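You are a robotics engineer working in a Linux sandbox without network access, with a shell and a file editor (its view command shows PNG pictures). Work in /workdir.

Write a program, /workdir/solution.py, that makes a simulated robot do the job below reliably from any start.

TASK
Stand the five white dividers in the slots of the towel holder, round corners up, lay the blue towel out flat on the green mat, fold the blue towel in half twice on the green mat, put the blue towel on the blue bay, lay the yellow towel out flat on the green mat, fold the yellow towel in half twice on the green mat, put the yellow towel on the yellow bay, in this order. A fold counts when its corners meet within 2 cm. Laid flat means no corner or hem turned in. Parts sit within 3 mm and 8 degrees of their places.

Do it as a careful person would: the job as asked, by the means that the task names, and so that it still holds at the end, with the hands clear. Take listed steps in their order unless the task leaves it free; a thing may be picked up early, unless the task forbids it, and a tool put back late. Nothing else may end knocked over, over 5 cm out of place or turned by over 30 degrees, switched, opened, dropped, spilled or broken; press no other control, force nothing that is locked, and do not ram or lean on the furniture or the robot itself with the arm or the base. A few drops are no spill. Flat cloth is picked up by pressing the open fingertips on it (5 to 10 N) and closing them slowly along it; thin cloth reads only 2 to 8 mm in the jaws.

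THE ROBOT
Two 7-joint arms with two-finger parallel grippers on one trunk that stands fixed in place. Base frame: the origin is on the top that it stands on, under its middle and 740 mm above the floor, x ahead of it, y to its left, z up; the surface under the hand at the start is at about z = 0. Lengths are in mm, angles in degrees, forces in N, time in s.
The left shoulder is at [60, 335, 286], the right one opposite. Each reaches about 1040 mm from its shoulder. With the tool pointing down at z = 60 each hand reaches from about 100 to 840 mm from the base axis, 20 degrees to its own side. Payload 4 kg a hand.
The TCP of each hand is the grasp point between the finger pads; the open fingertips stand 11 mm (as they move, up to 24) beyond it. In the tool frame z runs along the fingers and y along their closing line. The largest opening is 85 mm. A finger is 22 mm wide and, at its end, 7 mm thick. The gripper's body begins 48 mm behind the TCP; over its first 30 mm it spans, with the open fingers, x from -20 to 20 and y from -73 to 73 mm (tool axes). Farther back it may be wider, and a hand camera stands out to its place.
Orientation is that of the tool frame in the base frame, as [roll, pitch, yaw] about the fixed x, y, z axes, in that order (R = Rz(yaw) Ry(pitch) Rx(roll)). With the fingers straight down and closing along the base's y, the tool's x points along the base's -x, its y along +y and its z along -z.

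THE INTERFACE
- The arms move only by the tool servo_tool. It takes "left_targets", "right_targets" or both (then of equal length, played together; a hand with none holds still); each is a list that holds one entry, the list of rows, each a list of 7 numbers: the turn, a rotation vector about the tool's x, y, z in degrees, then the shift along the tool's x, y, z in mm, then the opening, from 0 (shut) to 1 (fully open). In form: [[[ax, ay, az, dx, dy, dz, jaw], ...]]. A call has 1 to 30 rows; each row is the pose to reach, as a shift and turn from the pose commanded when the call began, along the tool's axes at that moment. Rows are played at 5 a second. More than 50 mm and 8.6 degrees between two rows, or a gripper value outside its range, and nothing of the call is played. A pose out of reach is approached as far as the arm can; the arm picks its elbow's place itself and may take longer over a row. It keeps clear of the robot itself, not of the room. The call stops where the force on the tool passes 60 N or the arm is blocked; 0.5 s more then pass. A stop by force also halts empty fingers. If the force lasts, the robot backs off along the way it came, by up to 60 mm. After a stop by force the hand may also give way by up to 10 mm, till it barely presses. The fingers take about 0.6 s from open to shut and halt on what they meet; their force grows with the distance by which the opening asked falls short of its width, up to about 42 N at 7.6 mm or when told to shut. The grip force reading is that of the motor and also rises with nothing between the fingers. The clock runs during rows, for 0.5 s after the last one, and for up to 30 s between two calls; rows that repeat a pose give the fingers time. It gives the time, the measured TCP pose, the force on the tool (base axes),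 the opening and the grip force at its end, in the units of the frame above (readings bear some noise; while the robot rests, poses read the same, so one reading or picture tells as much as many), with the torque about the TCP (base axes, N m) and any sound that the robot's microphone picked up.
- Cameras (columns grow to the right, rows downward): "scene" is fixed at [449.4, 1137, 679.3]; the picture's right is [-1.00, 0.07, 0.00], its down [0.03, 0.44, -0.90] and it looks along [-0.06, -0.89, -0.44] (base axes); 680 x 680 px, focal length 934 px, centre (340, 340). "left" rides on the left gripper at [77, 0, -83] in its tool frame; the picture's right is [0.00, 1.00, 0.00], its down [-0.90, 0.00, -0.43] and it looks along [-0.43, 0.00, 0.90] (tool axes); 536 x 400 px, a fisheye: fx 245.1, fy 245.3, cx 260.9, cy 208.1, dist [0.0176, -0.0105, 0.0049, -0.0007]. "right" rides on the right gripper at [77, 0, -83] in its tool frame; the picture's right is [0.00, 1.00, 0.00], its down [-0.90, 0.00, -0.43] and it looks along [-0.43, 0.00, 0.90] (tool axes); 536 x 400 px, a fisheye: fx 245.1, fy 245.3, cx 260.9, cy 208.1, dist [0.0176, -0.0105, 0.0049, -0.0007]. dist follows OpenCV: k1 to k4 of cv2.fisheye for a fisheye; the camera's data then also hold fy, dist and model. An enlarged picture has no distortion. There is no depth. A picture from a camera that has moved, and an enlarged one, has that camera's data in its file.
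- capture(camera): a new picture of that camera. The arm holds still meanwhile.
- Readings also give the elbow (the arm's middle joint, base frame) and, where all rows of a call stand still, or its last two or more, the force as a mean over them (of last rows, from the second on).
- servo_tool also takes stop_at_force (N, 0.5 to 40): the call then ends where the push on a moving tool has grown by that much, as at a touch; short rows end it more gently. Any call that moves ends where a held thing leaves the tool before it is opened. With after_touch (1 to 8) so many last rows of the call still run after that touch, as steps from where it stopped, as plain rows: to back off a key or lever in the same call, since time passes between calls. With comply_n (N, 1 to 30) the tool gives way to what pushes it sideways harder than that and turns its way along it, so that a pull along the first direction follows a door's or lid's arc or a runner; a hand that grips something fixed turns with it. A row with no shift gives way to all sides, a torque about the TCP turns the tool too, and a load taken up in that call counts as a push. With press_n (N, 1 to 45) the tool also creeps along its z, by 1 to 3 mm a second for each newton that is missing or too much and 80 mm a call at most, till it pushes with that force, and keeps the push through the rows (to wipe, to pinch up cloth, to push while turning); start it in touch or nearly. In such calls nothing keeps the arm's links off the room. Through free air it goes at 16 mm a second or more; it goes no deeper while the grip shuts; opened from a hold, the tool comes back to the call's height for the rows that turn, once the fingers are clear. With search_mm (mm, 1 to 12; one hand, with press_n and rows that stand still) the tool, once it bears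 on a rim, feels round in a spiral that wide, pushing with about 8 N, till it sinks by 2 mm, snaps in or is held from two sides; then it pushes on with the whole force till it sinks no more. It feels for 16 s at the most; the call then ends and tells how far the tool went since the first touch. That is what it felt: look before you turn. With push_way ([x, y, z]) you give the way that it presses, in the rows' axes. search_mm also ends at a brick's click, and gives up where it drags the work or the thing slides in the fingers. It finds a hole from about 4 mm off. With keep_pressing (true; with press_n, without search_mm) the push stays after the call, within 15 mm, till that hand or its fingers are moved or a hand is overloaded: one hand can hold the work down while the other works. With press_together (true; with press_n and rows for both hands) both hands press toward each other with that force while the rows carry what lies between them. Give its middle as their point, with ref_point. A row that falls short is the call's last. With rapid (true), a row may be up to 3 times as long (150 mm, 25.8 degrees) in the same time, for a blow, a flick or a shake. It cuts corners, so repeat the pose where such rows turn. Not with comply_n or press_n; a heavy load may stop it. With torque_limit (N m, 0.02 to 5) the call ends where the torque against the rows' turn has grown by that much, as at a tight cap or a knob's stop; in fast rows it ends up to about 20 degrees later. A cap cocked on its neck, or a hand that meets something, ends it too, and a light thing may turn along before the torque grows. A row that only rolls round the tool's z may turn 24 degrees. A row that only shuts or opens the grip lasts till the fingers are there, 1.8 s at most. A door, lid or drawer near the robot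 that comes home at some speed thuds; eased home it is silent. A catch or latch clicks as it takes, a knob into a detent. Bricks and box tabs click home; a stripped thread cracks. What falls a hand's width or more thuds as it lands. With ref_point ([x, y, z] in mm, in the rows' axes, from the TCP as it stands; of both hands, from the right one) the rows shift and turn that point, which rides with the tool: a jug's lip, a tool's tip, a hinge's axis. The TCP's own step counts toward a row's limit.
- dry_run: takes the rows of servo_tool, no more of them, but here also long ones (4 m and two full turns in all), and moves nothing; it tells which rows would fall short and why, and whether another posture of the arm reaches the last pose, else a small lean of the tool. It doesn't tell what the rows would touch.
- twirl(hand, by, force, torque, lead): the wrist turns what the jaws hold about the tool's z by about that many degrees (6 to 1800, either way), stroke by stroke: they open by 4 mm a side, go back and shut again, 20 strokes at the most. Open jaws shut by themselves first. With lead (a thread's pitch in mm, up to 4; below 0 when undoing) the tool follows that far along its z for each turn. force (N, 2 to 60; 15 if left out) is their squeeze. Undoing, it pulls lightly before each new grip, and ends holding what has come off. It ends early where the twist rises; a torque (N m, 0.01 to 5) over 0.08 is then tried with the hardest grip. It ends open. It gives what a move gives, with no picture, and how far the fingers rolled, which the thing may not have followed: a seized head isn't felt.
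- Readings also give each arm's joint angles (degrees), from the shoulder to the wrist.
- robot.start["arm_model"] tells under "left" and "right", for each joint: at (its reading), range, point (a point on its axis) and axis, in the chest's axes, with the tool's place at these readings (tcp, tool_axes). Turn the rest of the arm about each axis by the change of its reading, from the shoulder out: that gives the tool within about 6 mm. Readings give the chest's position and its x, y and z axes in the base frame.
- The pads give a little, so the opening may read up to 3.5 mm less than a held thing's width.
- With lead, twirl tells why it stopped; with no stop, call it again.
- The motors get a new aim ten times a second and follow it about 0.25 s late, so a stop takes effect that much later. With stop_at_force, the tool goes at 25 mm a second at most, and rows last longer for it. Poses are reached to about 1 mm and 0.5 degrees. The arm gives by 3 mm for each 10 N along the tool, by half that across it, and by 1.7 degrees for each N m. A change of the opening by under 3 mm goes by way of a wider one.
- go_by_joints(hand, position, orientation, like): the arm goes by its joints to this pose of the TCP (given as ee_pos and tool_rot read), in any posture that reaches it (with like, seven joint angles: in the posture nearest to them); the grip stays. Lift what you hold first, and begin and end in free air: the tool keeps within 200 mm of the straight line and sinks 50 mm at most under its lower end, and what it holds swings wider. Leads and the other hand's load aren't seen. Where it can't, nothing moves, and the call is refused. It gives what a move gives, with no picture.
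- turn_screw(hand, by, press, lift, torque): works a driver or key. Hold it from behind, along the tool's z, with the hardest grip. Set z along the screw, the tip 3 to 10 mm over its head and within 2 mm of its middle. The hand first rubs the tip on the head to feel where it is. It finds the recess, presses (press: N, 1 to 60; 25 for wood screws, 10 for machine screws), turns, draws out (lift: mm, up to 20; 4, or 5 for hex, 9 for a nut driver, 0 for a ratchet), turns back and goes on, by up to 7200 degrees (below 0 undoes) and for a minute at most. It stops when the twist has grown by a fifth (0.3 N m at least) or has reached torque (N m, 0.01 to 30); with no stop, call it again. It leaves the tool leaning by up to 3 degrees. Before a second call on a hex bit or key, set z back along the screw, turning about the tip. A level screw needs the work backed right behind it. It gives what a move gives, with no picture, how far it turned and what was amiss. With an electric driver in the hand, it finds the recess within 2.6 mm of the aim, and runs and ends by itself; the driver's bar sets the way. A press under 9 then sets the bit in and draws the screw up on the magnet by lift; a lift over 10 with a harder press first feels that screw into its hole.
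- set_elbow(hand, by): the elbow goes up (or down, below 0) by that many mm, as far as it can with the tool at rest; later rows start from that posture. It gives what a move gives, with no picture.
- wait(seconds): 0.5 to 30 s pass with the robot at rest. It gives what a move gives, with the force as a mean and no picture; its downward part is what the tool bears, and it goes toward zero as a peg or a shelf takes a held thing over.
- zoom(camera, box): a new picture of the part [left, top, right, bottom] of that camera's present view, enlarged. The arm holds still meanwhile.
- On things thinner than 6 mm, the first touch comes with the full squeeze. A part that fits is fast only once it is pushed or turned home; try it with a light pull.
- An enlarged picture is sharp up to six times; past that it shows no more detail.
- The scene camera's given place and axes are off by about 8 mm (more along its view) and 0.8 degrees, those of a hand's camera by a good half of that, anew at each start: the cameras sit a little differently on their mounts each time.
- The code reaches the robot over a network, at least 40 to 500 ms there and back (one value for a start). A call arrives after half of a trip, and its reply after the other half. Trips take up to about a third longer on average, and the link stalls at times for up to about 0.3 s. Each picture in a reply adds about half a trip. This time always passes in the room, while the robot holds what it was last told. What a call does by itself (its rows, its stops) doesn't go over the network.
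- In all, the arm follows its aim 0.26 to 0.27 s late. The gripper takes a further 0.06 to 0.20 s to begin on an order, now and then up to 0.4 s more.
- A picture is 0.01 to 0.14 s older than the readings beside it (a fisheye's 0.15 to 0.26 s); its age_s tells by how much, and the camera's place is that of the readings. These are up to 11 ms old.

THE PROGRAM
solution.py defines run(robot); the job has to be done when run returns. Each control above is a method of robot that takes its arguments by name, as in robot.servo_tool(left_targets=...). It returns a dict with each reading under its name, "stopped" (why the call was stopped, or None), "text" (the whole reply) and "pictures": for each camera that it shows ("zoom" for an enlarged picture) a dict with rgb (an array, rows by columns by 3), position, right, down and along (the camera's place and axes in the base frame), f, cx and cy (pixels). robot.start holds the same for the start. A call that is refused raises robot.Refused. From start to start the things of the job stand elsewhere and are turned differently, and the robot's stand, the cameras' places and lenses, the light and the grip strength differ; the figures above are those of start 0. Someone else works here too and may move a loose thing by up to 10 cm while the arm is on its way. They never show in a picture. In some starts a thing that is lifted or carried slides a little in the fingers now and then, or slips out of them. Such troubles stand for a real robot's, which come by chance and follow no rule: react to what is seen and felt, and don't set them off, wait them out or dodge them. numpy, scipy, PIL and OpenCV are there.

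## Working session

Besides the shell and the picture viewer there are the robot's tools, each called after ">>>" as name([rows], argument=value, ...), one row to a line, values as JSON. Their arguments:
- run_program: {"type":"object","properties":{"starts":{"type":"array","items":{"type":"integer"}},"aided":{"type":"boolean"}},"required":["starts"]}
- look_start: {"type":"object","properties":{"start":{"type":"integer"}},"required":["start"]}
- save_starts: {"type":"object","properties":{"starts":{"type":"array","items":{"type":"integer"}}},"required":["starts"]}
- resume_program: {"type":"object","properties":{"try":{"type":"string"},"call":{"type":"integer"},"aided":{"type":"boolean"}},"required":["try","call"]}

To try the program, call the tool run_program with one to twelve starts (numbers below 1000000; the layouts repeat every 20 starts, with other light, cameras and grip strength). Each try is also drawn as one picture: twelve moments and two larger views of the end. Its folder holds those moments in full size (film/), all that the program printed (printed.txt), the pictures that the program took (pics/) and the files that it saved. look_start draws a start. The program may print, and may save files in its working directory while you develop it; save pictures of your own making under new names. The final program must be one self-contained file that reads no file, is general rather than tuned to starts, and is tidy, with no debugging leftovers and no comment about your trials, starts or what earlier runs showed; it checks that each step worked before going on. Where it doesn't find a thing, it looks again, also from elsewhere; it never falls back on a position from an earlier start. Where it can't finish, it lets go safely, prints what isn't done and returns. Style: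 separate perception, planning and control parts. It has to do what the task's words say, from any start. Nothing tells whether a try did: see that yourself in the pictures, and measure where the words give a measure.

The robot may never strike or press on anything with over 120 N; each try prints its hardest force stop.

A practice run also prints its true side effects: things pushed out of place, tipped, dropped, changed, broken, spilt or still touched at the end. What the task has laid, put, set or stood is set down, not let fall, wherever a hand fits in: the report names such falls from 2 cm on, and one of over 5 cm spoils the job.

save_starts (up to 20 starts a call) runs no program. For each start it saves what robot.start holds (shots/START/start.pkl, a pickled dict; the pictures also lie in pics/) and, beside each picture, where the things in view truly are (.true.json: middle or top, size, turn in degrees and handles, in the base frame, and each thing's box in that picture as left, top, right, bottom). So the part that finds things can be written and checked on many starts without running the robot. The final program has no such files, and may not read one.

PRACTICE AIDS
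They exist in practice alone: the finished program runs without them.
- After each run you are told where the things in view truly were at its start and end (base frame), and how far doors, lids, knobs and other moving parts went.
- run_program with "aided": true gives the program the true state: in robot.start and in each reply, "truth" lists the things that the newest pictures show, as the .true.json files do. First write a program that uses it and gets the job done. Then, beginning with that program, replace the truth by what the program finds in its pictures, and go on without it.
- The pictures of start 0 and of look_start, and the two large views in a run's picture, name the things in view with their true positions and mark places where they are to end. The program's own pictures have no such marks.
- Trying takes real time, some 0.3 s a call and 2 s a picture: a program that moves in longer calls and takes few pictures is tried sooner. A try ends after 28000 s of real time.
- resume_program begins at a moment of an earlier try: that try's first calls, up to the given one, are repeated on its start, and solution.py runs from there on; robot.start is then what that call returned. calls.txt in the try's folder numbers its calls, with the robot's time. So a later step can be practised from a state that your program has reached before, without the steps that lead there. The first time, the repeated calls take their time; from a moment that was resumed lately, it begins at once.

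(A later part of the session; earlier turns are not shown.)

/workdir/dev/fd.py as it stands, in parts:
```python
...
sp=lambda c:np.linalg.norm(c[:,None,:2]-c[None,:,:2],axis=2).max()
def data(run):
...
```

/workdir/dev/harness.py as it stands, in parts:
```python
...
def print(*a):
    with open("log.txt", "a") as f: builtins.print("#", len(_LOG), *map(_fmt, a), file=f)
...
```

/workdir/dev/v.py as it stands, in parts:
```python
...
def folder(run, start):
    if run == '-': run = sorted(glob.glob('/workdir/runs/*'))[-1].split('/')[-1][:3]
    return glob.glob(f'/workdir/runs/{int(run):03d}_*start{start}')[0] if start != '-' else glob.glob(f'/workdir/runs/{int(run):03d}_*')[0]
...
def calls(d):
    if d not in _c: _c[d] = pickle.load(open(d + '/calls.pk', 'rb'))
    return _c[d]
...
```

```bash
cd /workdir; cat dev/fd.py; cat dev/jj.py; sed -n '1,/def pinch_path/p' src/c_planning.py | grep -n -A200 "^# Towel\|class Pinch" | head -90; sed -n '/^def side_by_side/,/^$/p' src/c_planning.py
```

```text
"""fold data: list of dicts per towel"""
import sys, glob, re, numpy as np
sys.path.insert(0,'/workdir/dev'); from v import *
sp=lambda c:np.linalg.norm(c[:,None,:2]-c[None,:,:2],axis=2).max()
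def data(run):
    out=[]
    for d in sorted(glob.glob(f'/workdir/runs/{int(run):03d}_*'),key=lambda d:int(d.split('start')[-1])):
        log=calls(d)[0]; last={}; stage=prev=None; T=None; steps=''
        var=str({k:v for k,v in eval(open(d+'/log.txt').readline().split(' ',4)[-1]).items() if k not in('DROPS','ROUNDS')})
        for n,(name,where,kw,r) in enumerate(log,1):
            if name=='zoom':
                for t in r.get('truth') or []:
                    if 'own_corners' in t: last[t['name'].split()[0]]=(np.array(t['own_corners']),np.array(t['centre']),n)
                if T and '_put_away' in where and 'bay0' not in T: T['bay0']=last[col][0][order]
            m=re.search(r'_fold_once|_fold_again|_put_away|_turn_round|_turn_over|_fetch_back|_lay_flat|_free_an_edge|_shake_out|_even|_survey',where)
            now=m.group(0) if m else stage
            if now!=stage or n==len(log):
                if now in('_lay_flat','_free_an_edge','_shake_out','_turn_over','_fetch_back'): steps+=now[1] if now!='_fetch_back' else 'B'
                if now=='_fold_once':
                    col=min(last,key=lambda k:np.linalg.norm(last[k][1][:2]-[365,60])); c,mid,k=last[col]
                    order=[int(((c-mid)[:,:2]@q).argmax()) for q in ((1,-1),(-1,-1),(-1,1),(1,1))]
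                    T=dict(par=order[0]%2,id=d.split('start')[-1]+col[0],var=var,flat=c[order],n={'flat':k},steps=steps,dir=d); out.append(T); steps=''
                key={'_fold_once':'half','_fold_again':'quarter','_turn_round':'turned'}.get(prev) if stage=='_survey' else 'bay' if stage=='_put_away' else None
                if key and T and (key!='bay' or last[col][1][1]<-150): T[key]=last[col][0][order]; T[key+'_mid']=last[col][1]; T['n'][key]=last[col][2]
                prev,stage=stage,now
            if T and 'press_n' in kw and stage in('_fold_once','_fold_again','_put_away'):
                T['w'+stage]=[r[h+'_opening'] for h in('right','left') if h+'_targets' in kw]
    return out

rel={'half':lambda c:np.array([c[1]-c[0],c[2]-c[3]])[:,:2],'quarter':lambda c:(c[1:]-c[0])[:,:2],'bay':lambda c:(c[1:]-c[0])[:,[1,0]]*[-1,1]}
if __name__=='__main__':
    run=sys.argv[1]
    if run=='-': run=sorted(glob.glob('/workdir/runs/*'))[-1].split('/')[-1][:3]
    I=lambda a:' '.join(','.join(str(int(round(x))) for x in r) for r in np.atleast_2d(a))
    D=data(run)
    for var in sorted({T['var'] for T in D}):
        print('==',var); G=[T for T in D if T['var']==var]
        for T in G:
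            s=f"{T['id']} {T['steps']} p{T['par']}"
            if 'half' in T: s+=f" | {I(rel['half'](T['half']))}"
            if 'quarter' in T: s+=f" | q{sp(T['quarter']):.0f}"
            if 'bay' in T: s+=f" w{T['w_put_away'][0]} | {I(rel['bay'](T['bay']))} ({sp(T['bay']):.0f})"
            if len(sys.argv)<3: print(s)
        for par in (0,1):
          for k,f in rel.items():
            a=np.array([f(T[k]) for T in G if k in T and T['par']==par and (k=='half' or sp(T[k])<32)])
            if len(a): print('  ',par,k,len(a),'mean',I(a.mean(0)),'sd',I(a.std(0)))
        print('   spreads',sorted(int(round(sp(T['bay']))) for T in G if 'bay' in T))
"""jj.py RUN START a b : calls with joints"""
import sys; sys.path.insert(0,'/workdir/dev')
from v import folder, calls
import numpy as np, glob
d = folder(sys.argv[1], sys.argv[2])
log,_=calls(d); a,b=map(int,sys.argv[3:5])
I=lambda v:','.join(str(int(round(x))) for x in v)
for n in range(a,min(b,len(log))+1):
    name,where,kw,r=log[n-1]
    if name in('wait','zoom'): continue
    hs=[h for h in('left','right') if h+'_targets' in kw or kw.get('hand')==h]
    print(n,where[-28:],*[f"{h[0]} {I(r[h+'_ee_pos'])} F{I(r[h+'_ft_force'])} o{r[h+'_opening']:.0f} j {I(r[h+'_joint angles'])}" for h in hs if h+'_ee_pos' in r],(r.get('stopped') or '')[:70])
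    if len(sys.argv)>5: print('   ',r.get('text','')[:int(sys.argv[5])])
12:class Pinch:
13-    """How to take up an edge."""
14-    layers: int
15-    depth: float             # from the edge to the inner fingertip
16-    press: float
17-    lean: float              # of the fingers, at most
18-    least_opening: float     # with all layers between the jaws
19-    pressed: float = PRESSED_LAYER
20-    clear: float = 10.0      # from the edge to the outer fingertip at first
21-
22-
23-CORNER_PINCH = Pinch(1, 42.0, 8.0, 5.0, 1.0)
24-STIFF_PINCH = Pinch(1, 42.0, 8.0, 5.0, 1.0)
25-END_PINCH = Pinch(2, 46.0, 8.0, 10.0, 4.5)
26-STACK_PINCH = Pinch(4, 62.0, 12.0, 17.0, 13.0, 3.2)
27-
28-# A laid edge springs back a little, and the outer layers of a fold have the longer way round it.
29-BEYOND = {"left": 6.0, "right": 15.0}   # first fold: how far beyond the far edge to aim
30-FOLD_SHIFT = 7.0                        # first fold: how far to the right to aim
31-END_BIAS = 58.0                         # second fold: from the open side to the pinch
32-END_AHEAD = 6.0                         # second fold: how far toward the open side to aim
33-END_LAID = 35.0                         # second fold: from the edge below to the fingertips
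34-
35-STACK_HOLDS = {"left": 42.0, "right": -26.0}   # where the hands hold a folded towel's open side
36-APART = {"left": 20.0, "right": 13.0}          # and how far they lean away from each other
37-STACK_FRONT = (-74.0, 4.0)                     # the middle of that side in the towel's bay
38-TRAIL = (*[(-180, 310)] * 5, (-120, 245), (78, 72))   # x and z of hands that trail a towel down
39-
40-
41-def yaw_for(hand, xy, yaw, wanted, period=180.0):
42-    """Among the yaws that repeat with this period, the nearest to `wanted` that the wrist allows."""
43-    middle = heading(xy - SHOULDER[hand][:2]) + 180.0 * SIDE[hand]
44-    options = nearest_angle(yaw, middle, period) + period * np.array([-1, 0, 1])
45-    best = min(options, key=lambda y: (max(abs(y - middle), WRIST_RANGE), abs(y - wanted)))
46-    return np.clip(best, middle - WRIST_RANGE, middle + WRIST_RANGE)
47-
48-
49-def within_reach(hand, q):
50-    """Lean the hand about its fingertips where the wrist would be too near its shoulder or too far."""
51-    tip = np.array([0.0, 0.0, tip_reach(q[JAW])])
52-    place = q[XYZ] + tool_axes(q) @ tip
53-    toward = unit(SHOULDER[hand][:2] - q[XY])
54-    for _ in range(6):
55-        reach = length(q[XYZ] - WRIST_TO_TCP * tool_axes(q)[:, 2] - SHOULDER[hand])
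56-        lack = np.clip(reach, WRIST_NEAREST[hand], WRIST_FARTHEST) - reach
57-        if abs(lack) < 0.5:
58-            break
59-        lean = q[LEAN] + toward * np.degrees(lack / WRIST_TO_TCP)
60-        q = pose_with(tip, place[:2], place[2], q[YAW], q[JAW], lean)
61-    return q
62-
63-
64-def rows_through(start, waypoints, step):
65-    """Rows that lead the hands together through waypoints, each a dict of hand to pose."""
66-    rows, here = [], dict(start)
67-    for waypoint in waypoints:
68-        there = {**here, **waypoint}
69-        count = 1
70-        for hand in there:
71-            change = there[hand] - here[hand]
72-            turn = np.hypot(change[YAW], length(change[LEAN]))
73-            turn += 0.4 * min(abs(change[YAW]), length(change[LEAN]))
74-            count = max(count, length(change[XYZ]) / step, turn / 7.6, abs(change[JAW]) / 12.0)
75-        for share in np.linspace(0.0, 1.0, int(np.ceil(count)) + 1)[1:]:
76-            rows.append({h: here[h] + (there[h] - here[h]) * share for h in there})
77-        here = there
78-    return rows
79-
80-
81-def together(paths):
82-    """Waypoints from equally long lists of poses, one list for each hand."""
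83-    return [dict(zip(paths, poses)) for poses in zip(*paths.values())]
84-
85-
86-def rest_pose(hand):
87-    return pose(SHOULDER[hand][:2] + [400.0, 50.0 * SIDE[hand]], 270.0, 135.0 * SIDE[hand], OPEN)
88-
89-
90-def overhead_pose(mount, xy, height, yaw, pitch=13.0, jaw=OPEN):
91-    """The camera straight above a place, pitched so that the open fingers stay out of the way."""
92-    return pose_with(mount.place, xy, height, yaw, jaw, pitch * way(yaw + 180))
93-
94-
95-def calibration_poses(hand, mount, mat):
96-    """Views of the mat that differ in place, height and yaw."""
97-    side = SIDE[hand]
98-    views = ((0, 190, 430, 90, 4), (60, -60, 290, 120, 25), (-40, 20, 440, 180, 10),
99-             (130, 30, 330, 200, 30), (0, 120, 400, 270, 25), (10, -90, 380, 250, 20))
100-    return [overhead_pose(mount, mat.origin + [x, y * side], z, yaw * side, pitch)
101-            for x, y, z, yaw, pitch in views]
def side_by_side(edge, slack=0.0):
    """Holds for both hands on one short edge: they lean apart and have their cameras outside."""
    return {hand: Hold(edge.world([0.0, STACK_HOLDS[hand] - side * slack / 2]), edge.angle,
                       nearest_angle(edge.angle - 90 * side, 140 * side), APART[hand])
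            for hand, side in SIDE.items()}
```

```bash
cd /workdir; cat > dev/o_t.py <<'E'
"""trace of corners in the put-away"""
import sys; sys.path.insert(0,'/workdir/dev')
import fd, numpy as np
from v import calls
I=lambda a:' '.join(','.join(str(int(round(x))) for x in r) for r in np.atleast_2d(a))
for run in sys.argv[1].split(','):
  for T in fd.data(run):
    if 'bay' not in T or 'turned' not in T: continue
    bay=np.array([305,-237 if T['id'][-1]=='b' else -433,0])
    print(run,T['id'],'sp',int(fd.sp(T['turned'])),int(fd.sp(T['bay'])),'| bay',I(T['bay']-bay),'| mid',I(T['bay_mid']-bay),'| turned',I((T['turned']-T['turned_mid'])[:,:2]),'w',I(T['w_put_away']))
E
python3 dev/o_t.py 098,097 | sort -k5 -n
```

```text
097 67y sp 14 10 | bay -56,-65,15 -63,-70,26 -60,-64,32 -53,-71,34 | mid 2,-3,24 | turned -64,-59 -67,-62 -71,-54 -61,-65 w 15,15
097 66b sp 5 11 | bay -64,-56,15 -74,-57,23 -65,-54,32 -63,-60,40 | mid 0,1,24 | turned -64,-62 -68,-63 -64,-60 -64,-64 w 14,14
098 80b sp 12 11 | bay -60,-52,15 -70,-58,20 -66,-62,26 -59,-56,33 | mid 1,4,24 | turned -64,-56 -71,-62 -74,-63 -62,-59 w 18,17
097 68b sp 16 12 | bay -62,-65,15 -73,-65,17 -70,-56,26 -68,-59,34 | mid 1,-4,24 | turned -61,-67 -67,-66 -70,-53 -65,-60 w 16,15
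097 69y sp 16 12 | bay -55,-69,15 -67,-70,24 -64,-60,32 -59,-67,33 | mid 1,-3,23 | turned -63,-65 -65,-64 -73,-52 -65,-63 w 15,15
097 76b sp 14 12 | bay -60,-60,15 -72,-60,20 -70,-61,29 -66,-54,37 | mid -3,4,24 | turned -63,-58 -69,-62 -77,-58 -64,-55 w 16,16
097 66y sp 15 13 | bay -55,-61,15 -64,-71,24 -60,-63,30 -54,-68,40 | mid 3,-2,23 | turned -60,-63 -63,-65 -73,-55 -62,-64 w 13,14
097 71b sp 12 13 | bay -51,-56,15 -57,-62,18 -64,-60,21 -61,-57,34 | mid 0,7,25 | turned -63,-58 -63,-63 -74,-58 -64,-60 w 15,15
097 74b sp 11 13 | bay -63,-53,15 -74,-54,22 -68,-57,29 -61,-57,36 | mid -1,4,23 | turned -61,-58 -67,-63 -72,-60 -62,-61 w 17,18
097 76y sp 15 13 | bay -58,-58,15 -66,-64,24 -65,-63,29 -54,-57,40 | mid 0,5,24 | turned -62,-59 -67,-66 -75,-61 -60,-59 w 17,17
098 82y sp 20 13 | bay -56,-58,15 -65,-64,25 -68,-55,27 -56,-62,33 | mid 1,2,24 | turned -58,-66 -63,-66 -74,-54 -63,-62 w 14,15
097 72b sp 10 14 | bay -53,-73,16 -67,-70,21 -64,-65,29 -58,-66,36 | mid 0,-1,23 | turned -63,-62 -66,-62 -70,-57 -62,-63 w 18,15
097 77y sp 16 14 | bay -66,-62,16 -73,-68,24 -69,-60,28 -59,-64,33 | mid -1,-1,23 | turned -59,-62 -68,-65 -74,-57 -59,-64 w 16,16
098 82b sp 11 14 | bay -58,-57,15 -72,-58,23 -64,-60,30 -58,-61,37 | mid 1,3,24 | turned -62,-58 -73,-61 -71,-59 -64,-60 w 14,14
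098 85y sp 10 14 | bay -53,-66,15 -67,-63,22 -64,-61,29 -58,-59,36 | mid 2,2,23 | turned -62,-65 -68,-64 -72,-61 -65,-58 w 18,16
098 85y sp 19 14 | bay -56,-67,17 -68,-69,26 -63,-55,27 -58,-64,36 | mid 1,0,24 | turned -60,-67 -66,-67 -71,-51 -62,-63 w 18,19
097 70y sp 12 15 | bay -60,-54,15 -71,-57,21 -69,-59,28 -56,-59,36 | mid 0,5,24 | turned -62,-57 -69,-62 -72,-64 -60,-60 w 14,14
097 72y sp 9 15 | bay -59,-60,15 -72,-58,24 -57,-58,30 -63,-58,36 | mid 1,3,25 | turned -67,-64 -69,-62 -60,-61 -63,-65 w 17,16
097 73y sp 25 15 | bay -56,-73,17 -61,-78,27 -62,-63,30 -54,-69,41 | mid -1,-4,24 | turned -63,-62 -65,-70 -76,-47 -66,-58 w 18,16
097 74y sp 13 15 | bay -59,-49,15 -71,-57,21 -69,-59,27 -56,-57,39 | mid 1,6,23 | turned -60,-58 -68,-60 -73,-60 -61,-59 w 17,17
097 77b sp 7 15 | bay -49,-74,15 -64,-72,17 -59,-71,24 -56,-68,33 | mid 2,-3,24 | turned -64,-62 -70,-63 -71,-61 -64,-61 w 16,14
098 83b sp 23 15 | bay -61,-60,16 -55,-60,22 -70,-60,15 -63,-60,38 | mid 1,0,25 | turned -55,-67 -53,-67 -76,-61 -65,-63 w 14,15
098 84b sp 10 15 | bay -62,-59,15 -76,-60,21 -70,-54,29 -61,-56,37 | mid -2,4,23 | turned -63,-61 -68,-65 -71,-60 -61,-61 w 14,14
098 84y sp 11 15 | bay -48,-64,15 -63,-65,21 -56,-66,29 -54,-62,35 | mid 3,4,23 | turned -60,-61 -68,-62 -71,-60 -62,-58 w 15,14
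098 86b sp 16 15 | bay -70,-52,15 -73,-54,20 -79,-55,25 -64,-50,37 | mid -3,5,24 | turned -62,-58 -66,-67 -74,-64 -58,-60 w 16,15
098 86y sp 13 15 | bay -61,-50,15 -76,-52,16 -72,-60,21 -63,-55,33 | mid 0,2,24 | turned -63,-57 -70,-61 -75,-64 -63,-60 w 16,16
098 87b sp 14 15 | bay -62,-53,15 -74,-55,20 -67,-62,26 -59,-56,34 | mid 0,5,24 | turned -63,-56 -70,-60 -72,-67 -61,-60 w 18,16
097 72b sp 15 17 | bay -67,-59,15 -76,-60,18 -73,-59,25 -59,-60,34 | mid -2,-2,23 | turned -64,-61 -69,-65 -75,-60 -60,-62 w 17,17
097 75y sp 12 17 | bay -63,-42,15 -75,-46,20 -76,-51,29 -59,-53,37 | mid 1,9,24 | turned -63,-58 -69,-58 -75,-60 -64,-57 w 12,15
097 77y sp 13 17 | bay -66,-52,15 -74,-57,22 -73,-58,30 -57,-58,35 | mid -4,6,24 | turned -62,-56 -69,-64 -75,-60 -62,-59 w 17,17
097 73b sp 21 18 | bay -68,-65,15 -72,-69,24 -69,-51,32 -64,-62,34 | mid -5,2,23 | turned -63,-66 -65,-69 -72,-49 -62,-64 w 18,18
098 83y sp 17 18 | bay -66,-61,15 -70,-64,28 -73,-51,29 -58,-62,33 | mid -2,3,24 | turned -61,-66 -64,-65 -73,-53 -61,-64 w 14,14
098 84y sp 16 18 | bay -74,-45,15 -92,-44,15 -89,-45,22 -80,-46,33 | mid -11,3,27 | turned -58,-63 -66,-65 -74,-60 -60,-63 w 16,15
098 86b sp 13 18 | bay -60,-53,15 -72,-51,20 -67,-60,28 -57,-61,38 | mid 2,4,24 | turned -66,-57 -72,-57 -72,-63 -61,-64 w 15,14
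097 74y sp 19 20 | bay -50,-67,15 -51,-73,21 -62,-70,23 -42,-69,34 | mid 3,4,24 | turned -63,-62 -66,-64 -76,-58 -57,-62 w 18,19
098 83y sp 17 20 | bay -66,-62,15 -76,-64,18 -74,-53,25 -56,-62,39 | mid -1,-3,24 | turned -60,-62 -66,-69 -74,-53 -59,-61 w 15,14
098 91b sp 15 20 | bay -75,-54,15 -84,-51,17 -83,-54,23 -64,-57,36 | mid -7,3,24 | turned -61,-61 -67,-64 -74,-59 -59,-62 w 17,16
097 67b sp 17 21 | bay -75,-44,15 -80,-50,21 -78,-57,26 -63,-62,35 | mid -2,2,24 | turned -61,-58 -69,-61 -75,-63 -58,-68 w 15,17
097 73y sp 13 22 | bay -57,-40,15 -72,-56,19 -72,-57,25 -61,-59,34 | mid 2,3,24 | turned -62,-58 -70,-63 -75,-60 -62,-62 w 15,16
097 69b sp 15 23 | bay -69,-55,15 -72,-55,20 -81,-53,23 -59,-60,40 | mid -1,1,25 | turned -61,-58 -63,-63 -76,-58 -62,-62 w 14,14
097 67b sp 27 24 | bay -43,-59,15 -49,-57,21 -67,-64,15 -63,-66,34 | mid 9,-1,24 | turned -56,-58 -54,-57 -81,-64 -71,-66 w 14,12
097 70b sp 17 24 | bay -73,-40,15 -81,-58,22 -86,-49,23 -64,-59,34 | mid -2,0,24 | turned -63,-64 -66,-66 -75,-58 -58,-62 w 12,14
097 68y sp 26 25 | bay -38,-59,15 -46,-61,20 -63,-64,16 -55,-69,35 | mid 11,-2,24 | turned -55,-60 -57,-58 -81,-61 -69,-64 w 10,10
098 91b sp 18 25 | bay -54,-58,15 -69,-63,15 -79,-51,15 -63,-45,37 | mid -1,3,25 | turned -57,-59 -63,-71 -75,-61 -62,-55 w 15,13
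097 75b sp 22 26 | bay -53,-74,17 -66,-67,22 -63,-49,31 -62,-61,33 | mid 1,3,24 | turned -62,-72 -68,-65 -64,-50 -61,-64 w 14,14
098 91y sp 12 26 | bay -53,-53,19 -79,-56,18 -79,-56,24 -65,-58,39 | mid -4,2,24 | turned -61,-57 -68,-62 -73,-61 -62,-60 w 16,16
098 85b sp 12 30 | bay -63,-45,15 -93,-48,16 -92,-49,24 -79,-52,33 | mid -10,2,23 | turned -60,-59 -68,-63 -72,-61 -61,-62 w 15,17
097 69b sp 15 31 | bay -73,-33,15 -80,-51,22 -84,-52,30 -62,-62,28 | mid -3,0,26 | turned -62,-58 -69,-61 -77,-58 -63,-62 w 11,13
097 71y sp 13 40 | bay -59,-52,15 -71,-60,21 -69,-61,29 -31,-62,31 | mid 0,6,24 | turned -60,-59 -66,-65 -73,-61 -62,-62 w 16,15
098 82b sp 15 41 | bay -50,-51,18 -91,-51,15 -89,-46,21 -75,-44,32 | mid -8,4,23 | turned -59,-58 -71,-68 -73,-62 -60,-58 w 16,14
```

```bash
cd /workdir; python3 dev/jj.py 098 85 162 186; python3 - <<'E'
import sys; sys.path.insert(0,'/workdir/dev')
from v import *
import numpy as np
log,_=calls(folder('098','85'))
for n in range(162,187):
    name,where,kw,r=log[n-1]
    t=[t for t in (r.get('truth') or []) if 'own_corners' in t and 'blue' in t['name']]
    print(n,name,where[-30:],np.round(t[0]['own_corners']).astype(int).tolist() if t else None)
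E
sed -n 1,60p dev/v.py
```

```text
162 finish/_put_away/rest/travel l 459,385,269 F1,-1,-1 o85 j -30,18,-29,95,9,70,44 
163 look_at_bay/look_from/travel r 313,-179,277 F-1,0,0 o85 j 48,7,10,106,8,76,-141 
166 finish/_put_away/rest/travel r 461,-384,270 F-1,0,-1 o85 j 4,15,15,96,-4,70,57 
167 nish/_put_away/_pinch/travel l 337,59,67 F0,1,0 o72 j 16,31,-25,136,-28,-4,-96 r 335,-16,67 F0,-1,1 o73 j 53,29,8,127,-37,9,-102 
168 _run/finish/_put_away/_pinch l 338,59,28 F-1,0,0 o72 j 15,40,-27,137,-25,-14,-97 r 336,-16,27 F-1,1,1 o73 j 45,36,-3,128,-39,0,-99 
169 _run/finish/_put_away/_pinch l 361,58,34 F-2,2,13 o17 j 17,41,-28,139,-25,-25,-97 r 360,-16,33 F-2,-1,12 o15 j 49,36,-2,130,-41,-9,-99 
170 _custom_run/finish/_put_away l 357,-185,174 F-1,-4,-2 o14 j 48,35,-10,87,-9,42,-139 r 354,-262,172 F1,4,1 o12 j 29,11,34,127,-26,48,-67 
171 _custom_run/finish/_put_away l 369,-186,160 F0,-3,0 o14 j 47,37,-10,87,-10,41,-137 r 365,-262,158 F0,4,0 o12 j 29,14,36,126,-30,47,-62 
172 _custom_run/finish/_put_away l 294,-184,65 F-1,-5,-1 o14 j 54,42,-9,101,-12,21,-140 r 294,-261,66 F1,3,0 o12 j 21,25,26,142,-50,29,-41 
173 _custom_run/finish/_put_away l 245,-188,80 F0,-1,0 o85 j 62,38,-6,104,-12,21,-146 r 248,-259,80 F-1,0,0 o85 j 32,23,33,142,-36,36,-57 
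174 _custom_run/finish/_put_away l 245,-188,84 F0,1,0 o85 j 62,38,-6,103,-12,22,-146 r 248,-260,83 F1,-1,0 o85 j 31,22,34,142,-36,37,-56 
175 m_run/finish/_put_away/_part l 380,-87,231 F0,0,1 o85 j 54,32,2,76,-2,71,-141 r 380,-360,231 F0,1,0 o85 j 34,8,45,115,-6,60,-76 
176 finish/_put_away/rest/travel l 459,386,270 F0,0,0 o85 j -15,15,-9,96,3,69,50 
177 sh/_put_away/travel/_untwist r 380,-359,231 F2,1,1 o85 j -10,8,-6,114,1,59,-86 
178 _run/finish/_put_away/travel r 285,-285,153 F0,0,0 o0 j -2,5,-13,136,1,40,-102 
179 _custom_run/finish/_put_away r 225,-283,87 F0,1,0 o0 j 7,20,-12,141,7,34,-115 
180 look_at_bay/look_from/travel r 313,-178,276 F0,-1,0 o85 j 23,9,-18,105,11,77,-145 
183 /_check_bay/look_from/travel r 233,-222,168 F0,0,0 o85 j 26,7,-20,132,12,53,-154 
186 n/finish/_survey/rest/travel r 460,-385,271 F0,0,1 o85 j -18,16,-13,95,4,69,49 
162 servo_tool n/finish/_put_away/rest/travel [[324, -50, 3], [316, -54, 13], [312, -52, 20], [323, -53, 24]]
163 servo_tool /_look_at_bay/look_from/travel [[324, -50, 3], [316, -54, 13], [312, -52, 20], [323, -53, 24]]
164 wait ay/_look_at_bay/look_from/look [[324, -50, 3], [316, -54, 13], [312, -52, 20], [323, -53, 24]]
165 zoom ay/_look_at_bay/look_from/look [[324, -50, 3], [316, -54, 13], [312, -52, 20], [323, -53, 24]]
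166 servo_tool n/finish/_put_away/rest/travel [[324, -50, 3], [316, -54, 13], [312, -52, 20], [323, -53, 24]]
167 servo_tool finish/_put_away/_pinch/travel [[324, -50, 3], [316, -54, 13], [312, -52, 20], [323, -53, 24]]
168 servo_tool om_run/finish/_put_away/_pinch [[324, -50, 3], [316, -53, 14], [312, -52, 20], [324, -53, 24]]
169 servo_tool om_run/finish/_put_away/_pinch [[355, -45, 10], [350, -49, 17], [346, -47, 26], [353, -46, 55]]
170 servo_tool _custom_run/finish/_put_away [[339, -288, 149], [344, -297, 157], [344, -295, 168], [356, -293, 193]]
171 servo_tool _custom_run/finish/_put_away [[350, -289, 135], [355, -297, 143], [355, -296, 154], [367, -293, 179]]
172 servo_tool _custom_run/finish/_put_away [[276, -288, 42], [282, -295, 52], [283, -294, 63], [297, -291, 87]]
173 servo_tool _custom_run/finish/_put_away [[261, -286, 28], [237, -295, 27], [236, -295, 35], [247, -293, 49]]
174 servo_tool _custom_run/finish/_put_away [[261, -286, 28], [237, -295, 27], [236, -295, 35], [247, -293, 49]]
175 servo_tool tom_run/finish/_put_away/_part [[261, -286, 28], [237, -295, 27], [236, -295, 35], [247, -293, 49]]
176 servo_tool n/finish/_put_away/rest/travel [[261, -286, 28], [237, -295, 27], [236, -295, 35], [247, -293, 49]]
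177 go_by_joints nish/_put_away/travel/_untwist [[261, -286, 28], [237, -295, 27], [236, -295, 35], [247, -293, 49]]
178 servo_tool om_run/finish/_put_away/travel [[261, -286, 28], [237, -295, 27], [236, -295, 35], [247, -293, 49]]
179 servo_tool _custom_run/finish/_put_away [[242, -282, 15], [212, -285, 16], [213, -286, 24], [226, -289, 33]]
180 servo_tool /_look_at_bay/look_from/travel [[242, -282, 15], [212, -285, 16], [213, -286, 24], [226, -289, 33]]
181 wait ay/_look_at_bay/look_from/look [[242, -282, 15], [212, -285, 16], [213, -286, 24], [226, -289, 33]]
182 zoom ay/_look_at_bay/look_from/look [[242, -282, 15], [212, -285, 16], [213, -286, 24], [226, -289, 33]]
183 servo_tool ay/_check_bay/look_from/travel [[242, -282, 15], [212, -285, 16], [213, -286, 24], [226, -289, 33]]
184 wait away/_check_bay/look_from/look [[242, -282, 15], [212, -285, 16], [213, -286, 24], [226, -289, 33]]
185 zoom away/_check_bay/look_from/look [[242, -282, 15], [212, -285, 16], [213, -286, 24], [226, -289, 33]]
186 servo_tool run/finish/_survey/rest/travel [[242, -282, 15], [212, -285, 16], [213, -286, 24], [226, -289, 33]]
"""v.py pics RUN:START:n,n,n ... [size cols]   | v.py calls RUN START a b | v.py where RUN START pattern"""
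import sys, glob, pickle, numpy as np, cv2, re, json
np.set_printoptions(precision=1, suppress=True, linewidth=250, legacy="1.25")
def folder(run, start):
    if run == '-': run = sorted(glob.glob('/workdir/runs/*'))[-1].split('/')[-1][:3]
    return glob.glob(f'/workdir/runs/{int(run):03d}_*start{start}')[0] if start != '-' else glob.glob(f'/workdir/runs/{int(run):03d}_*')[0]
_c = {}
def calls(d):
    if d not in _c: _c[d] = pickle.load(open(d + '/calls.pk', 'rb'))
    return _c[d]
def picture(d, n):
    log = calls(d)[0]
    shots = [i + 1 for i, c in enumerate(log) if c[0] in ('zoom', 'capture')]
    files = [f for f in sorted(glob.glob(d + '/pics/*.png'), key=lambda f: int(f.split('/')[-1].split('_')[0])) if not f.split('/')[-1].startswith('000')]
    files = files[-len(shots):]
    return files[shots.index(n)]
def tile(d, n, size, mark=True):
    n = min((i + 1 for i, c in enumerate(calls(d)[0]) if c[0] in ('zoom', 'capture')), key=lambda k: abs(k - n))
    name, where, kw, r = calls(d)[0][n - 1]
    im = cv2.imread(picture(d, n)); p = list(r['pictures'].values())[0]
    im = np.clip(im * (235 / np.percentile(im, 99)), 0, 255).astype(np.uint8)
    s = size / im.shape[1]; im = cv2.resize(im, (size, size), interpolation=cv2.INTER_AREA)
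    if "peek" in where and not mark: im = np.ascontiguousarray(im[::-1, ::-1])
    for t in (r.get('truth') or []) if mark else []:
        for i, c in enumerate(t.get('own_corners', [])):
            v = np.array(c) - p['position']; z = v @ p['along']
            if z > 10:
                u = (int(s * (p['cx'] + p['f'] * (v @ p['right']) / z)), int(s * (p['cy'] + p['f'] * (v @ p['down']) / z)))
                cv2.circle(im, u, 2, (0, 0, 255), -1); cv2.putText(im, str(i), (u[0] + 4, u[1]), 0, 0.4, (0, 0, 255), 1)
    cv2.putText(im, f"s{d.split('start')[-1]} #{n} {'/'.join(where.split('/')[-4:-2])}", (4, 14), 0, 0.42, (0, 0, 0), 3)
    cv2.putText(im, f"s{d.split('start')[-1]} #{n} {'/'.join(where.split('/')[-4:-2])}", (4, 14), 0, 0.42, (255, 255, 255), 1)
    return im
def sheet(ims, cols, out='/workdir/pics/sheet.jpg'):
    cols = min(cols, len(ims))
    while len(ims) % cols: ims.append(np.zeros_like(ims[0]))
    cv2.imwrite(out, np.vstack([np.hstack(ims[i:i + cols]) for i in range(0, len(ims), cols)]))
if __name__ == '__main__':
    a = sys.argv[1:]
    if a[0] == 'pics':
        import os; os.path.exists('/workdir/pics/sheet.jpg') and os.remove('/workdir/pics/sheet.jpg')
        nums = [int(x) for x in a[1:] if x.isdigit()] + [380, 4][len([x for x in a[1:] if x.isdigit()]):]
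        ims = []
        for spec in [x for x in a[1:] if ':' in x]:
            run, starts, sel = spec.split(':')
            for start in starts.split(','):
                d = folder(run, start)
                for x in sel.split(','):
                    ns = [int(x)] if x.isdigit() else [i + 1 for i, c in enumerate(calls(d)[0]) if c[0] in ('zoom', 'capture') and re.search(x, c[1])]
                    ims += [tile(d, n, nums[0], 'nomark' not in a) for n in ns]
        sheet(ims, nums[1]); print(len(ims), 'tiles')
    if a[0] == 'calls':
        d = folder(a[1], a[2]); log = calls(d)[0]
        for n in range(int(a[3]), min(len(log), int(a[4])) + 1):
            name, where, kw, r = log[n - 1]
            out = [n, name[:5], where[-44:], {k: v for k, v in kw.items() if 'targets' not in k and k not in ('box', 'seconds')} or '']
            for h in ('left', 'right'):
                if f'{h}_targets' in kw: out += [h[0], len(kw[f'{h}_targets'][0]), np.array(r[f'{h}_ee_pos']), 'F', np.array(r[f'{h}_ft_force']), 'o', r[f'{h}_opening']]
            if len(a) > 5 and name == 'zoom': out += [(t['name'][:12], t.get('middle', t.get('top')), t.get('turn')) for t in r.get('truth', []) if re.search(a[5], t['name'])]
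            print(*out)
```

```bash
cd /workdir; cat > dev/o_u.py <<'E'
"""trace of corners in the put-away, by call"""
import sys, glob; sys.path.insert(0,'/workdir/dev')
import fd, numpy as np
from v import calls
I=lambda a:' '.join(','.join(str(int(round(x))) for x in r) for r in np.atleast_2d(a))
def traces(run):
  out=[]
  for T in fd.data(run):
    if 'bay' not in T or 'turned' not in T: continue
    log=calls(T['dir'])[0]; col={'b':'blue','y':'yellow'}[T['id'][-1]]
    get=lambda n:[np.array(t['own_corners']) for t in log[n-1][3].get('truth') or [] if 'own_corners' in t and col in t['name']]
    n0=T['n']['turned']; c=get(n0)[0]
    order=[int(np.linalg.norm(c-p,axis=1).argmin()) for p in T['turned']]
    ns=[n for n in range(n0,T['n']['bay']+1) if 'press_n' in log[n-1][2] and '_put_away' in log[n-1][1]]
    if not ns: continue
    p=ns[-1]
    own=[n for n in range(p+1,T['n']['bay']+1) if log[n-1][1].endswith('_put_away')]
    held=[n for n in own if log[n-1][3]['right_opening']<25 and 'left_targets' in log[n-1][2]]
    rel=[n for n in own if log[n-1][3]['right_opening']>25]
    try: S=dict(pinch=get(p)[0][order],air=get(held[0])[0][order],laid=get(held[-1])[0][order],rel=get(rel[-1])[0][order],end=T['bay'])
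    except IndexError: continue
    H=dict(pinch=log[p-1][3],air=log[held[0]-1][3],laid=log[held[-1]-1][3])
    out.append((T,S,H))
  return out
if __name__=='__main__':
  for run in sys.argv[1].split(','):
    for T,S,H in sorted(traces(run),key=lambda t:fd.sp(t[1]['end'])):
      bay=np.array([305,-237 if T['id'][-1]=='b' else -433,0])
      f=lambda k:I((S[k]-np.array(H[k]['right_ee_pos']))[:,[0,2]])
      print(T['id'],int(fd.sp(S['rel'])),int(fd.sp(S['end'])),'P',f('pinch'),'L',f('laid'),'R',I((S['rel']-bay)[:,[0,2]]),'dS',I((S['end']-S['rel'])[:,0]),'o',int(H['pinch']['right_opening']),int(H['laid']['right_opening']))
E
python3 dev/o_u.py 098; echo; python3 dev/o_u.py 097
```

```text
80b 12 11 P 0,-21 -4,-18 -7,-12 -6,14 L -4,-21 -6,-17 -8,-10 2,15 R -60,15 -70,20 -66,26 -59,33 dS 0,0,0,0 o 18 13
82y 13 13 P -12,-24 -18,-16 -12,-10 -7,23 L -14,-22 -18,-9 -12,-7 0,24 R -56,15 -65,25 -68,27 -56,33 dS 0,0,0,0 o 13 11
82b 14 14 P -5,-25 -14,-14 -15,1 -3,21 L -10,-26 -16,-9 -10,7 7,20 R -58,15 -71,23 -64,31 -57,38 dS 0,-1,0,-1 o 14 12
85y 14 14 P -13,-23 -16,-16 -17,-10 -5,26 L -14,-24 -14,-14 -12,-6 4,25 R -53,15 -67,22 -64,29 -58,36 dS 0,0,0,0 o 17 15
85y 14 14 P -15,-21 -20,-9 -12,-9 -5,25 L -21,-21 -20,-4 -13,-5 3,26 R -56,17 -68,26 -63,27 -58,36 dS 0,0,0,0 o 18 14
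83b 15 15 P 0,-19 0,-15 -1,-24 -11,22 L -5,-20 -4,-12 -8,-22 0,24 R -61,16 -55,22 -70,15 -63,38 dS 0,0,0,0 o 14 13
84y 15 15 P -11,-28 -10,-16 -12,-8 -2,18 L -18,-27 -13,-15 -10,-4 6,19 R -48,15 -63,21 -56,29 -54,35 dS 0,0,0,0 o 14 12
87b 15 15 P -1,-28 -3,-19 -8,-11 -5,15 L -9,-27 -7,-16 -11,-7 1,17 R -62,15 -74,20 -67,26 -59,34 dS 0,0,0,0 o 18 14
86y 15 15 P -6,-10 -12,-9 -17,1 -4,26 L -6,-10 -11,-8 -11,3 7,24 R -61,15 -76,16 -72,21 -63,33 dS 0,0,0,0 o 15 14
84b 15 15 P -13,-29 -14,-10 -12,-3 -2,22 L -16,-27 -17,-6 -10,2 8,22 R -62,15 -76,21 -70,29 -61,37 dS 0,0,0,0 o 14 12
86b 14 15 P -9,-30 -16,-12 -14,20 0,22 L -16,-28 -18,-9 -3,25 7,20 R -70,15 -73,20 -78,25 -64,38 dS 0,0,-1,0 o 16 14
84y 17 18 P -3,-8 -14,-24 -18,-15 -11,29 L 0,-10 -14,-23 -14,-12 -2,28 R -52,29 -69,16 -69,27 -64,47 dS -22,-23,-20,-16 o 15 12
86b 18 18 P -7,-24 -11,-14 -16,-4 0,24 L -12,-25 -12,-10 -10,0 12,23 R -60,15 -72,20 -66,29 -57,40 dS 0,0,-1,0 o 14 13
83y 18 18 P -8,-30 -10,-16 -4,-8 -5,16 L -15,-29 -13,-12 -5,-7 0,18 R -66,15 -70,28 -73,29 -58,33 dS 0,0,0,0 o 14 12
83y 20 20 P 2,-25 -6,-21 -2,-14 0,16 L -6,-26 -12,-18 -6,-12 4,14 R -66,15 -76,18 -74,25 -56,39 dS 0,0,0,0 o 14 13
91b 20 20 P -3,-28 -3,-16 -5,-15 -9,10 L -8,-26 -5,-15 -6,-13 -3,13 R -75,15 -84,17 -82,24 -64,37 dS 0,0,-1,0 o 17 13
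91b 25 25 P 2,-15 -1,-20 -3,-20 -2,16 L -2,-15 -4,-18 -7,-17 5,15 R -54,15 -69,15 -79,15 -63,37 dS 0,0,0,0 o 15 15
91y 22 26 P 1,-17 -4,-18 -6,-11 -5,17 L -2,-18 -7,-18 -7,-9 3,19 R -45,24 -67,19 -67,27 -55,49 dS -8,-12,-12,-10 o 16 14
85b 26 30 P -5,-23 -10,-16 -14,-7 -7,22 L -18,-24 -12,-14 -11,-3 3,21 R -44,28 -68,27 -69,35 -58,49 dS -19,-25,-23,-21 o 14 12
82b 39 41 P -1,-12 -16,-8 -12,2 -6,20 L -3,-12 -14,-4 -11,3 3,22 R -46,23 -85,16 -82,23 -69,36 dS -4,-6,-7,-6 o 15 12

67y 10 10 P -5,-26 -14,-12 -13,-4 -5,22 L -10,-28 -14,-9 -12,1 3,22 R -56,15 -63,26 -60,32 -53,34 dS 0,0,0,0 o 15 13
66b 11 11 P -11,-28 -18,-15 -16,-5 1,30 L -19,-26 -20,-10 -13,1 11,27 R -64,15 -74,23 -65,32 -63,41 dS 0,0,0,0 o 14 12
76b 12 12 P -20,-30 -20,-21 -20,-14 -8,18 L -26,-29 -18,-18 -16,-9 4,18 R -60,15 -72,20 -70,29 -66,37 dS 0,0,0,0 o 15 12
68b 12 12 P -12,-24 -16,-9 -13,-5 -5,29 L -17,-24 -16,-3 -11,-1 6,29 R -62,15 -72,17 -70,26 -68,34 dS 0,-1,0,0 o 16 13
69y 12 12 P -22,-27 -18,-9 -12,-6 -9,24 L -29,-25 -17,-6 -11,-2 2,26 R -55,15 -67,24 -64,32 -59,33 dS 0,0,0,0 o 14 12
74b 13 13 P -7,-28 -10,-19 -14,-13 -3,21 L -12,-28 -12,-14 -12,-7 6,20 R -63,15 -74,22 -68,29 -61,36 dS 0,0,0,0 o 17 14
66y 13 13 P 1,-14 -12,-13 -9,-7 -2,29 L 2,-16 -12,-10 -9,-5 9,28 R -55,15 -64,24 -60,30 -54,41 dS 0,0,0,0 o 12 11
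71b 13 13 P -5,-19 -10,-15 -13,-16 0,21 L -8,-19 -15,-11 -19,-11 4,19 R -51,15 -57,18 -64,21 -61,34 dS 0,0,0,0 o 14 11
76y 14 13 P -10,-26 -20,-12 -16,-1 0,23 L -14,-25 -19,-8 -11,3 7,21 R -58,15 -66,24 -65,30 -53,41 dS 0,0,0,-1 o 16 13
72b 14 14 P -14,-25 -17,-17 -16,-10 -4,22 L -17,-26 -14,-15 -11,-5 6,24 R -53,15 -67,21 -63,30 -58,37 dS 0,0,-1,0 o 17 14
77y 14 14 P -1,-18 -15,-14 -13,-5 -3,24 L -2,-18 -17,-12 -12,-1 4,24 R -66,16 -73,24 -69,28 -59,33 dS 0,0,0,0 o 16 12
72y 15 15 P -17,-26 -21,-18 -8,16 -4,28 L -20,-28 -21,-12 -3,16 1,27 R -59,15 -72,24 -57,30 -63,36 dS 0,0,0,0 o 16 14
74y 15 15 P -2,-15 -13,-15 -14,-7 1,24 L -3,-17 -11,-13 -10,-5 10,21 R -59,15 -71,21 -69,27 -56,39 dS 0,0,0,0 o 16 14
73y 15 15 P -19,-25 -26,-13 -10,-9 -2,26 L -20,-22 -23,-9 -8,-8 8,24 R -56,17 -61,27 -61,30 -54,42 dS 0,0,-1,0 o 18 14
70y 15 15 P -4,-27 -12,-12 -12,-3 -5,20 L -9,-29 -13,-9 -10,2 2,20 R -60,15 -71,22 -69,29 -56,36 dS 0,0,0,0 o 14 12
77b 15 15 P -19,-22 -22,-18 -24,-8 -6,28 L -19,-26 -20,-10 -14,-1 5,27 R -49,15 -64,17 -58,24 -56,34 dS 0,0,-1,0 o 16 13
72b 17 17 P -15,-30 -16,-15 -16,-4 -1,24 L -23,-26 -14,-14 -11,0 9,22 R -67,15 -76,18 -73,25 -59,34 dS 0,0,0,0 o 17 12
77y 17 17 P -9,-29 -15,-17 -17,-9 -7,19 L -11,-29 -14,-14 -12,-4 2,20 R -66,15 -74,22 -73,30 -57,35 dS 0,0,0,0 o 17 13
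75y 17 17 P -5,-27 -12,-18 -12,-7 0,22 L -14,-30 -14,-16 -11,-3 10,19 R -63,15 -75,20 -76,29 -59,37 dS 0,0,0,0 o 12 10
73b 18 18 P -18,-28 -23,-9 -11,-4 -2,22 L -22,-25 -22,-1 -12,0 4,21 R -68,15 -72,24 -69,32 -64,34 dS 0,0,0,0 o 17 14
74y 20 20 P -14,-27 -19,-12 -13,-1 3,18 L -15,-29 -18,-13 -13,2 7,16 R -50,15 -51,21 -62,23 -42,34 dS 0,0,0,0 o 18 14
67b 21 21 P 1,-19 -10,-17 -10,-6 7,23 L -3,-19 -14,-13 -9,-2 11,21 R -75,15 -80,21 -78,26 -63,35 dS 0,0,0,0 o 15 12
73y 22 22 P -3,-14 -16,-15 -16,-3 0,24 L -4,-15 -15,-11 -10,0 8,21 R -57,15 -72,19 -72,25 -61,34 dS 0,0,0,0 o 15 12
69b 23 23 P -7,-30 -13,-21 -13,-6 2,24 L -15,-28 -17,-18 -11,0 13,20 R -69,15 -72,20 -80,23 -58,40 dS 0,0,-1,-1 o 14 12
70b 23 24 P -4,-11 -22,-12 -16,-5 1,21 L -22,-25 -22,-3 -13,0 7,20 R -73,15 -81,22 -85,23 -64,34 dS 0,0,-1,0 o 12 10
67b 24 24 P -4,-30 -8,-15 -14,-30 -9,24 L -10,-28 -7,-14 -18,-27 6,26 R -43,15 -49,21 -67,15 -63,34 dS 0,0,0,0 o 13 11
68y 25 25 P -5,-29 -4,-10 -9,-10 -8,21 L -12,-25 -4,-9 -8,-8 4,23 R -38,15 -46,20 -63,16 -55,35 dS 0,0,0,0 o 10 9
75b 26 26 P -16,-19 -15,-17 -13,6 -3,25 L -21,-24 -14,-13 -8,11 5,22 R -53,17 -66,22 -63,32 -62,34 dS 0,0,0,0 o 14 12
69b 31 31 P -30,-30 -10,-22 -12,-10 -4,20 L -59,-49 -15,-18 -12,-5 2,20 R -73,15 -80,22 -84,30 -62,28 dS 0,0,0,0 o 11 10
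71y 14 40 P -12,-29 -13,-22 -14,-10 -7,19 L -15,-32 -14,-16 -10,-6 2,19 R -59,15 -71,21 -69,29 -57,35 dS 0,0,0,26 o 16 13
```

```bash
cd /workdir; nproc; cat dev/o_b.py; cat dev/mk_set.py; sed -n '/^def edge_onward/,/^def find_overhang/p' src/b_perception.py; sed -n '/^def find_overhang/,$p' src/b_perception.py | head -90
```

```text
2
import sys,glob,re; sys.path.insert(0,'/workdir/dev'); from v import *
for run in sys.argv[1:]:
  for d in sorted(glob.glob(f'/workdir/runs/{run}*')):
    log=calls(d)[0]; s=''; on=False
    for n,(name,where,kw,r) in enumerate(log,1):
        on|='_fetch_back' in where
        if '_fold_once' in where and on: on=False; s+=' OK'
        if on and 'press_n' in kw:
            m=re.search('_fetch_back|_shake_out|_free_an|_turn_over|_lay_flat',where).group(0)
            s+=f" {'B' if 'fetch' in m else m[1]}{'#%d:'%n if 'fetch' in m else ''}"+'/'.join(f"{h[0].upper() if m=='_free_an' else ''}{r[h+'_opening']:.0f}" for h in('left','right') if h+'_targets' in kw)
    if s: print(d[-2:],s)
"""plans about corners: x,y run into the cloth"""
import sys; sys.path.insert(0,'/workdir/dev')
import fd
from off import *
out=[]; cache={}
for run in sys.argv[1:]:
  for T in fd.data(run):
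    key=(run,T['id'][:-1]); R=cache[key]=cache.get(key) or Run(*key); col={'b':'blue','y':'yellow'}[T['id'][-1]]
    def keep(kind,n,c,**k):
        v=R.view(n); v.rgb=v.rgb.clip(0,255).astype(np.uint8); out.append(dict(id=T['id'],kind=kind,view=v,c=c,col=col,T=T,**k))
    if 'half' in T: keep('half',T['n']['half'],T['half'])
    if 'quarter' in T: keep('quarter',T['n']['quarter'],T['quarter'])
    if 'bay' in T:
        n=[n for n in R.shots('peek|_check_bay') if T['n']['quarter']<n<=T['n']['bay']+6]
        if n:
            h=[t for c in R.log[:n[-1]] for t in c[3].get('truth') or [] if t['name']==col+' bay'][-1]
            keep('bay',n[-1],T['bay'],bay=np.array((h.get('top') or h.get('centre'))[:2]))
pickle.dump(out,open('/workdir/dev/set.pk','wb')); print(len(out))
def edge_onward(pictures):
    """How sharply any of some pictures rises along its rows, in the few rows that follow each place."""
    across = ndimage.gaussian_filter(pictures, (1.4, 1.4, 0.0), order=(0, 1, 0))
    along = ndimage.gaussian_filter(pictures, (1.4, 1.4, 0.0), order=(1, 0, 0))
    rise = (across - along.clip(0)).clip(0, 0.06).max(axis=2)
    rise = ndimage.maximum_filter1d(ndimage.gaussian_filter1d(rise, 3.0, axis=0), 3, axis=1)
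    return ndimage.minimum_filter1d(np.roll(rise, -6, axis=0), 7, axis=0)


def layer_corners(view, colour, corner, z):
    """The corners of a folded towel's layers that show near a corner's frame, which faces inward."""
    plan = view.plan(corner.child(20.0, 0.0, -45.0), (40, 40), z, 0.5)
    cloth = cv2.GaussianBlur(morphed(colour_mask(plan, colour), cv2.MORPH_OPEN, 7) * 1.0, (0, 0), 1.5)
    pictures = np.dstack([np.log(plan.rgb.mean(axis=2) + 2.0), 0.3 * cloth])
    score = np.minimum(edge_onward(pictures), edge_onward(pictures.swapaxes(0, 1)).T)
    score *= np.roll(cloth, (-7, -7), axis=(0, 1)) > 0.9
    peaks = (score > 0.012) & (score == ndimage.maximum_filter(score, 7))
    return plan.world(np.argwhere(peaks[:-12, :-12])[:, ::-1])


def corners_in_bay(view, colour, holder):
    """The corners of a towel's layers at the front right of its bay, without the paint's own corner."""
    paint, z = holder.child(*(BAYS[colour] - BAY_PAINT / 2), 45.0), HOLDER_FLOOR + 20.0
    corners = layer_corners(view, colour, paint.child(16.0, 0.0), z)
    painted = view.on_level(view.pixels(np.array([[*paint.world([0.7, 0.0]), HOLDER_FLOOR]])), z)
    return corners[length(corners - painted) > 2.5]


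def widest_gap(corners, layers=4, lowest=None):
    """The largest distance between the layers' corners; the lowest stands in for those that are covered."""
    if len(corners) == 0:
        return np.inf
    if lowest is not None and len(corners) < layers:
        corners = np.vstack([corners, lowest])
    return length(corners[:, None] - corners).max()


def find_overhang(view, colour, holder):
def find_overhang(view, colour, holder):
    """Where to take hold of a towel that shows outside its bay, clear of the dividers; or None."""
    plan = overview(view, HOLDER_FLOOR + 2 * LAYER)
    places = holder.local(plan.places())
    cloth = morphed(colour_mask(plan, colour), cv2.MORPH_OPEN, 5)
    outside = cloth & (box_distance(places - BAYS[colour], BAY_PAINT) > 18)
    if not outlines(outside, 60):
        return None
    for x, y, angle in SLOTS:
        cloth &= box_distance(Frame(np.array([x, y]), angle).local(places), (DIVIDER_LENGTH, 0)) > 20
    room = np.minimum(ndimage.distance_transform_edt(cloth), 20) - ndimage.distance_transform_edt(~outside) / 10
    return plan.world(np.unravel_index(room.argmax(), room.shape)[::-1])
```

```bash
cd /workdir; cat dev/off.py; python3 dev/mk_set.py 097 098; sed -n '/^class Table/,/^class Dividers/p' src/e_job.py
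```

```text
"""offline helpers: rebuild Views of a run"""
import sys, glob, types, pickle, numpy as np, cv2
sys.path.insert(0,'/workdir/dev')
from v import folder, calls, picture, sheet
S = types.ModuleType('S'); sys.modules['S'] = S
exec("".join(open(f).read() for f in sorted(glob.glob('/workdir/src/[a-e]_*.py'))), S.__dict__)
class Run:
    def __init__(self, run, start, cal=True):
        self.d = folder(run, start); self.log, st = calls(self.d)
        if 'left' not in st.get('pictures', {}): st = {**self.log[0][3], 'pictures': {h: self.log[i][3]['pictures'][h] for i, h in ((1, 'left'), (2, 'right'))}}
        self.arms = S.Arms(types.SimpleNamespace(start=st))
        f = self.d + '/mounts.pk'
        try: m = pickle.load(open(f, 'rb'))
        except FileNotFoundError:
            m = {}
            for h in S.HANDS:
                ns = [n for n in self.shots(r'__init__/look$|alibrat') if self.log[n-1][2]['camera'] == h][-6:]
                vs = [self.view(n) for n in ns]
                mt = S.calibrate(vs, self.arms.mount[h], *S.find_mat(vs))[0]; m[h] = (mt.place, mt.axes)
            pickle.dump(m, open(f, 'wb'))
        self.arms.mount = {h: S.Mount(*v) for h, v in m.items()}
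    def shots(self, pat):
        import re
        return [i+1 for i, c in enumerate(self.log) if c[0] == 'zoom' and re.search(pat, c[1])]
    def truth(self, n, name): return [t for t in self.log[n-1][3].get('truth') or [] if name in t['name']]
    def view(self, n):
        name, where, kw, r = self.log[n-1]; h = kw['camera']
        self.arms.reading = self.log[n-2][3]; self.arms.jaw[h] = min(85, self.arms.opening(h))
        p = dict(r['pictures']['zoom']); p['rgb'] = cv2.imread(picture(self.d, n))[:, :, ::-1]
        return S.View(p, self.arms.pose(h), self.arms.mount[h])

globals().update({k: v for k, v in S.__dict__.items() if not k.startswith('_') and k not in ('run',)})
192
class Table:
    """Where the mat and the holder are; finding the mat also calibrates the hand cameras."""

    def __init__(self, arms):
        self.arms = arms
        self.holder = None
        arms.travel({h: overhead_pose(arms.mount[h], lookouts(h)[0], 480.0, 90.0 * SIDE[h], 0.0)
                     for h in HANDS})
        self.mat, self.mat_size = find_mat([arms.look(h, 40.0) for h in HANDS]) or self._search_mat()
        for hand, other in (HANDS, HANDS[::-1]):
            try:
                self._calibrate(hand, other)
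            except Setback as setback:
                print(f"mat: {setback}")
                self.mat, self.mat_size = self._search_mat()
                self._calibrate(hand, other)
        self.find_holder()

    def _search_mat(self):
        self.arms.rest("right")
        found = self.search("left", lambda view: find_mat([view]), "green mat")
        self.arms.rest("left")
        return found

    def _calibrate(self, hand, other):
        arms, views = self.arms, []
        for q in calibration_poses(hand, arms.mount[hand], self.mat):
            arms.move([{hand: q, other: rest_pose(other)}])
            views.append(arms.look(hand, 38.0))
        arms.rest(hand)
        rough = find_mat(views) or (self.mat, self.mat_size)
        arms.mount[hand], self.mat, self.mat_size = calibrate(views, arms.mount[hand], *rough)

    def find_holder(self):
        self.holder = self.search("right", find_holder, "towel holder")

    def holder_stayed(self, view):
        """Refresh the holder's place from a view; False if it is not about where it was."""
        before = self.holder
        self.holder = fit_holder(view, before) or before
        return self.holder is not before and length(self.holder.origin - before.origin) < 8

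    def search(self, hand, finder, name):
        for place in lookouts(hand):
            found = finder(self.arms.look_from(hand, place, 450.0, 180.0 * SIDE[hand]))
            if found:
                return found
        raise Setback(f"the {name} is not in view")


class Dividers:
```

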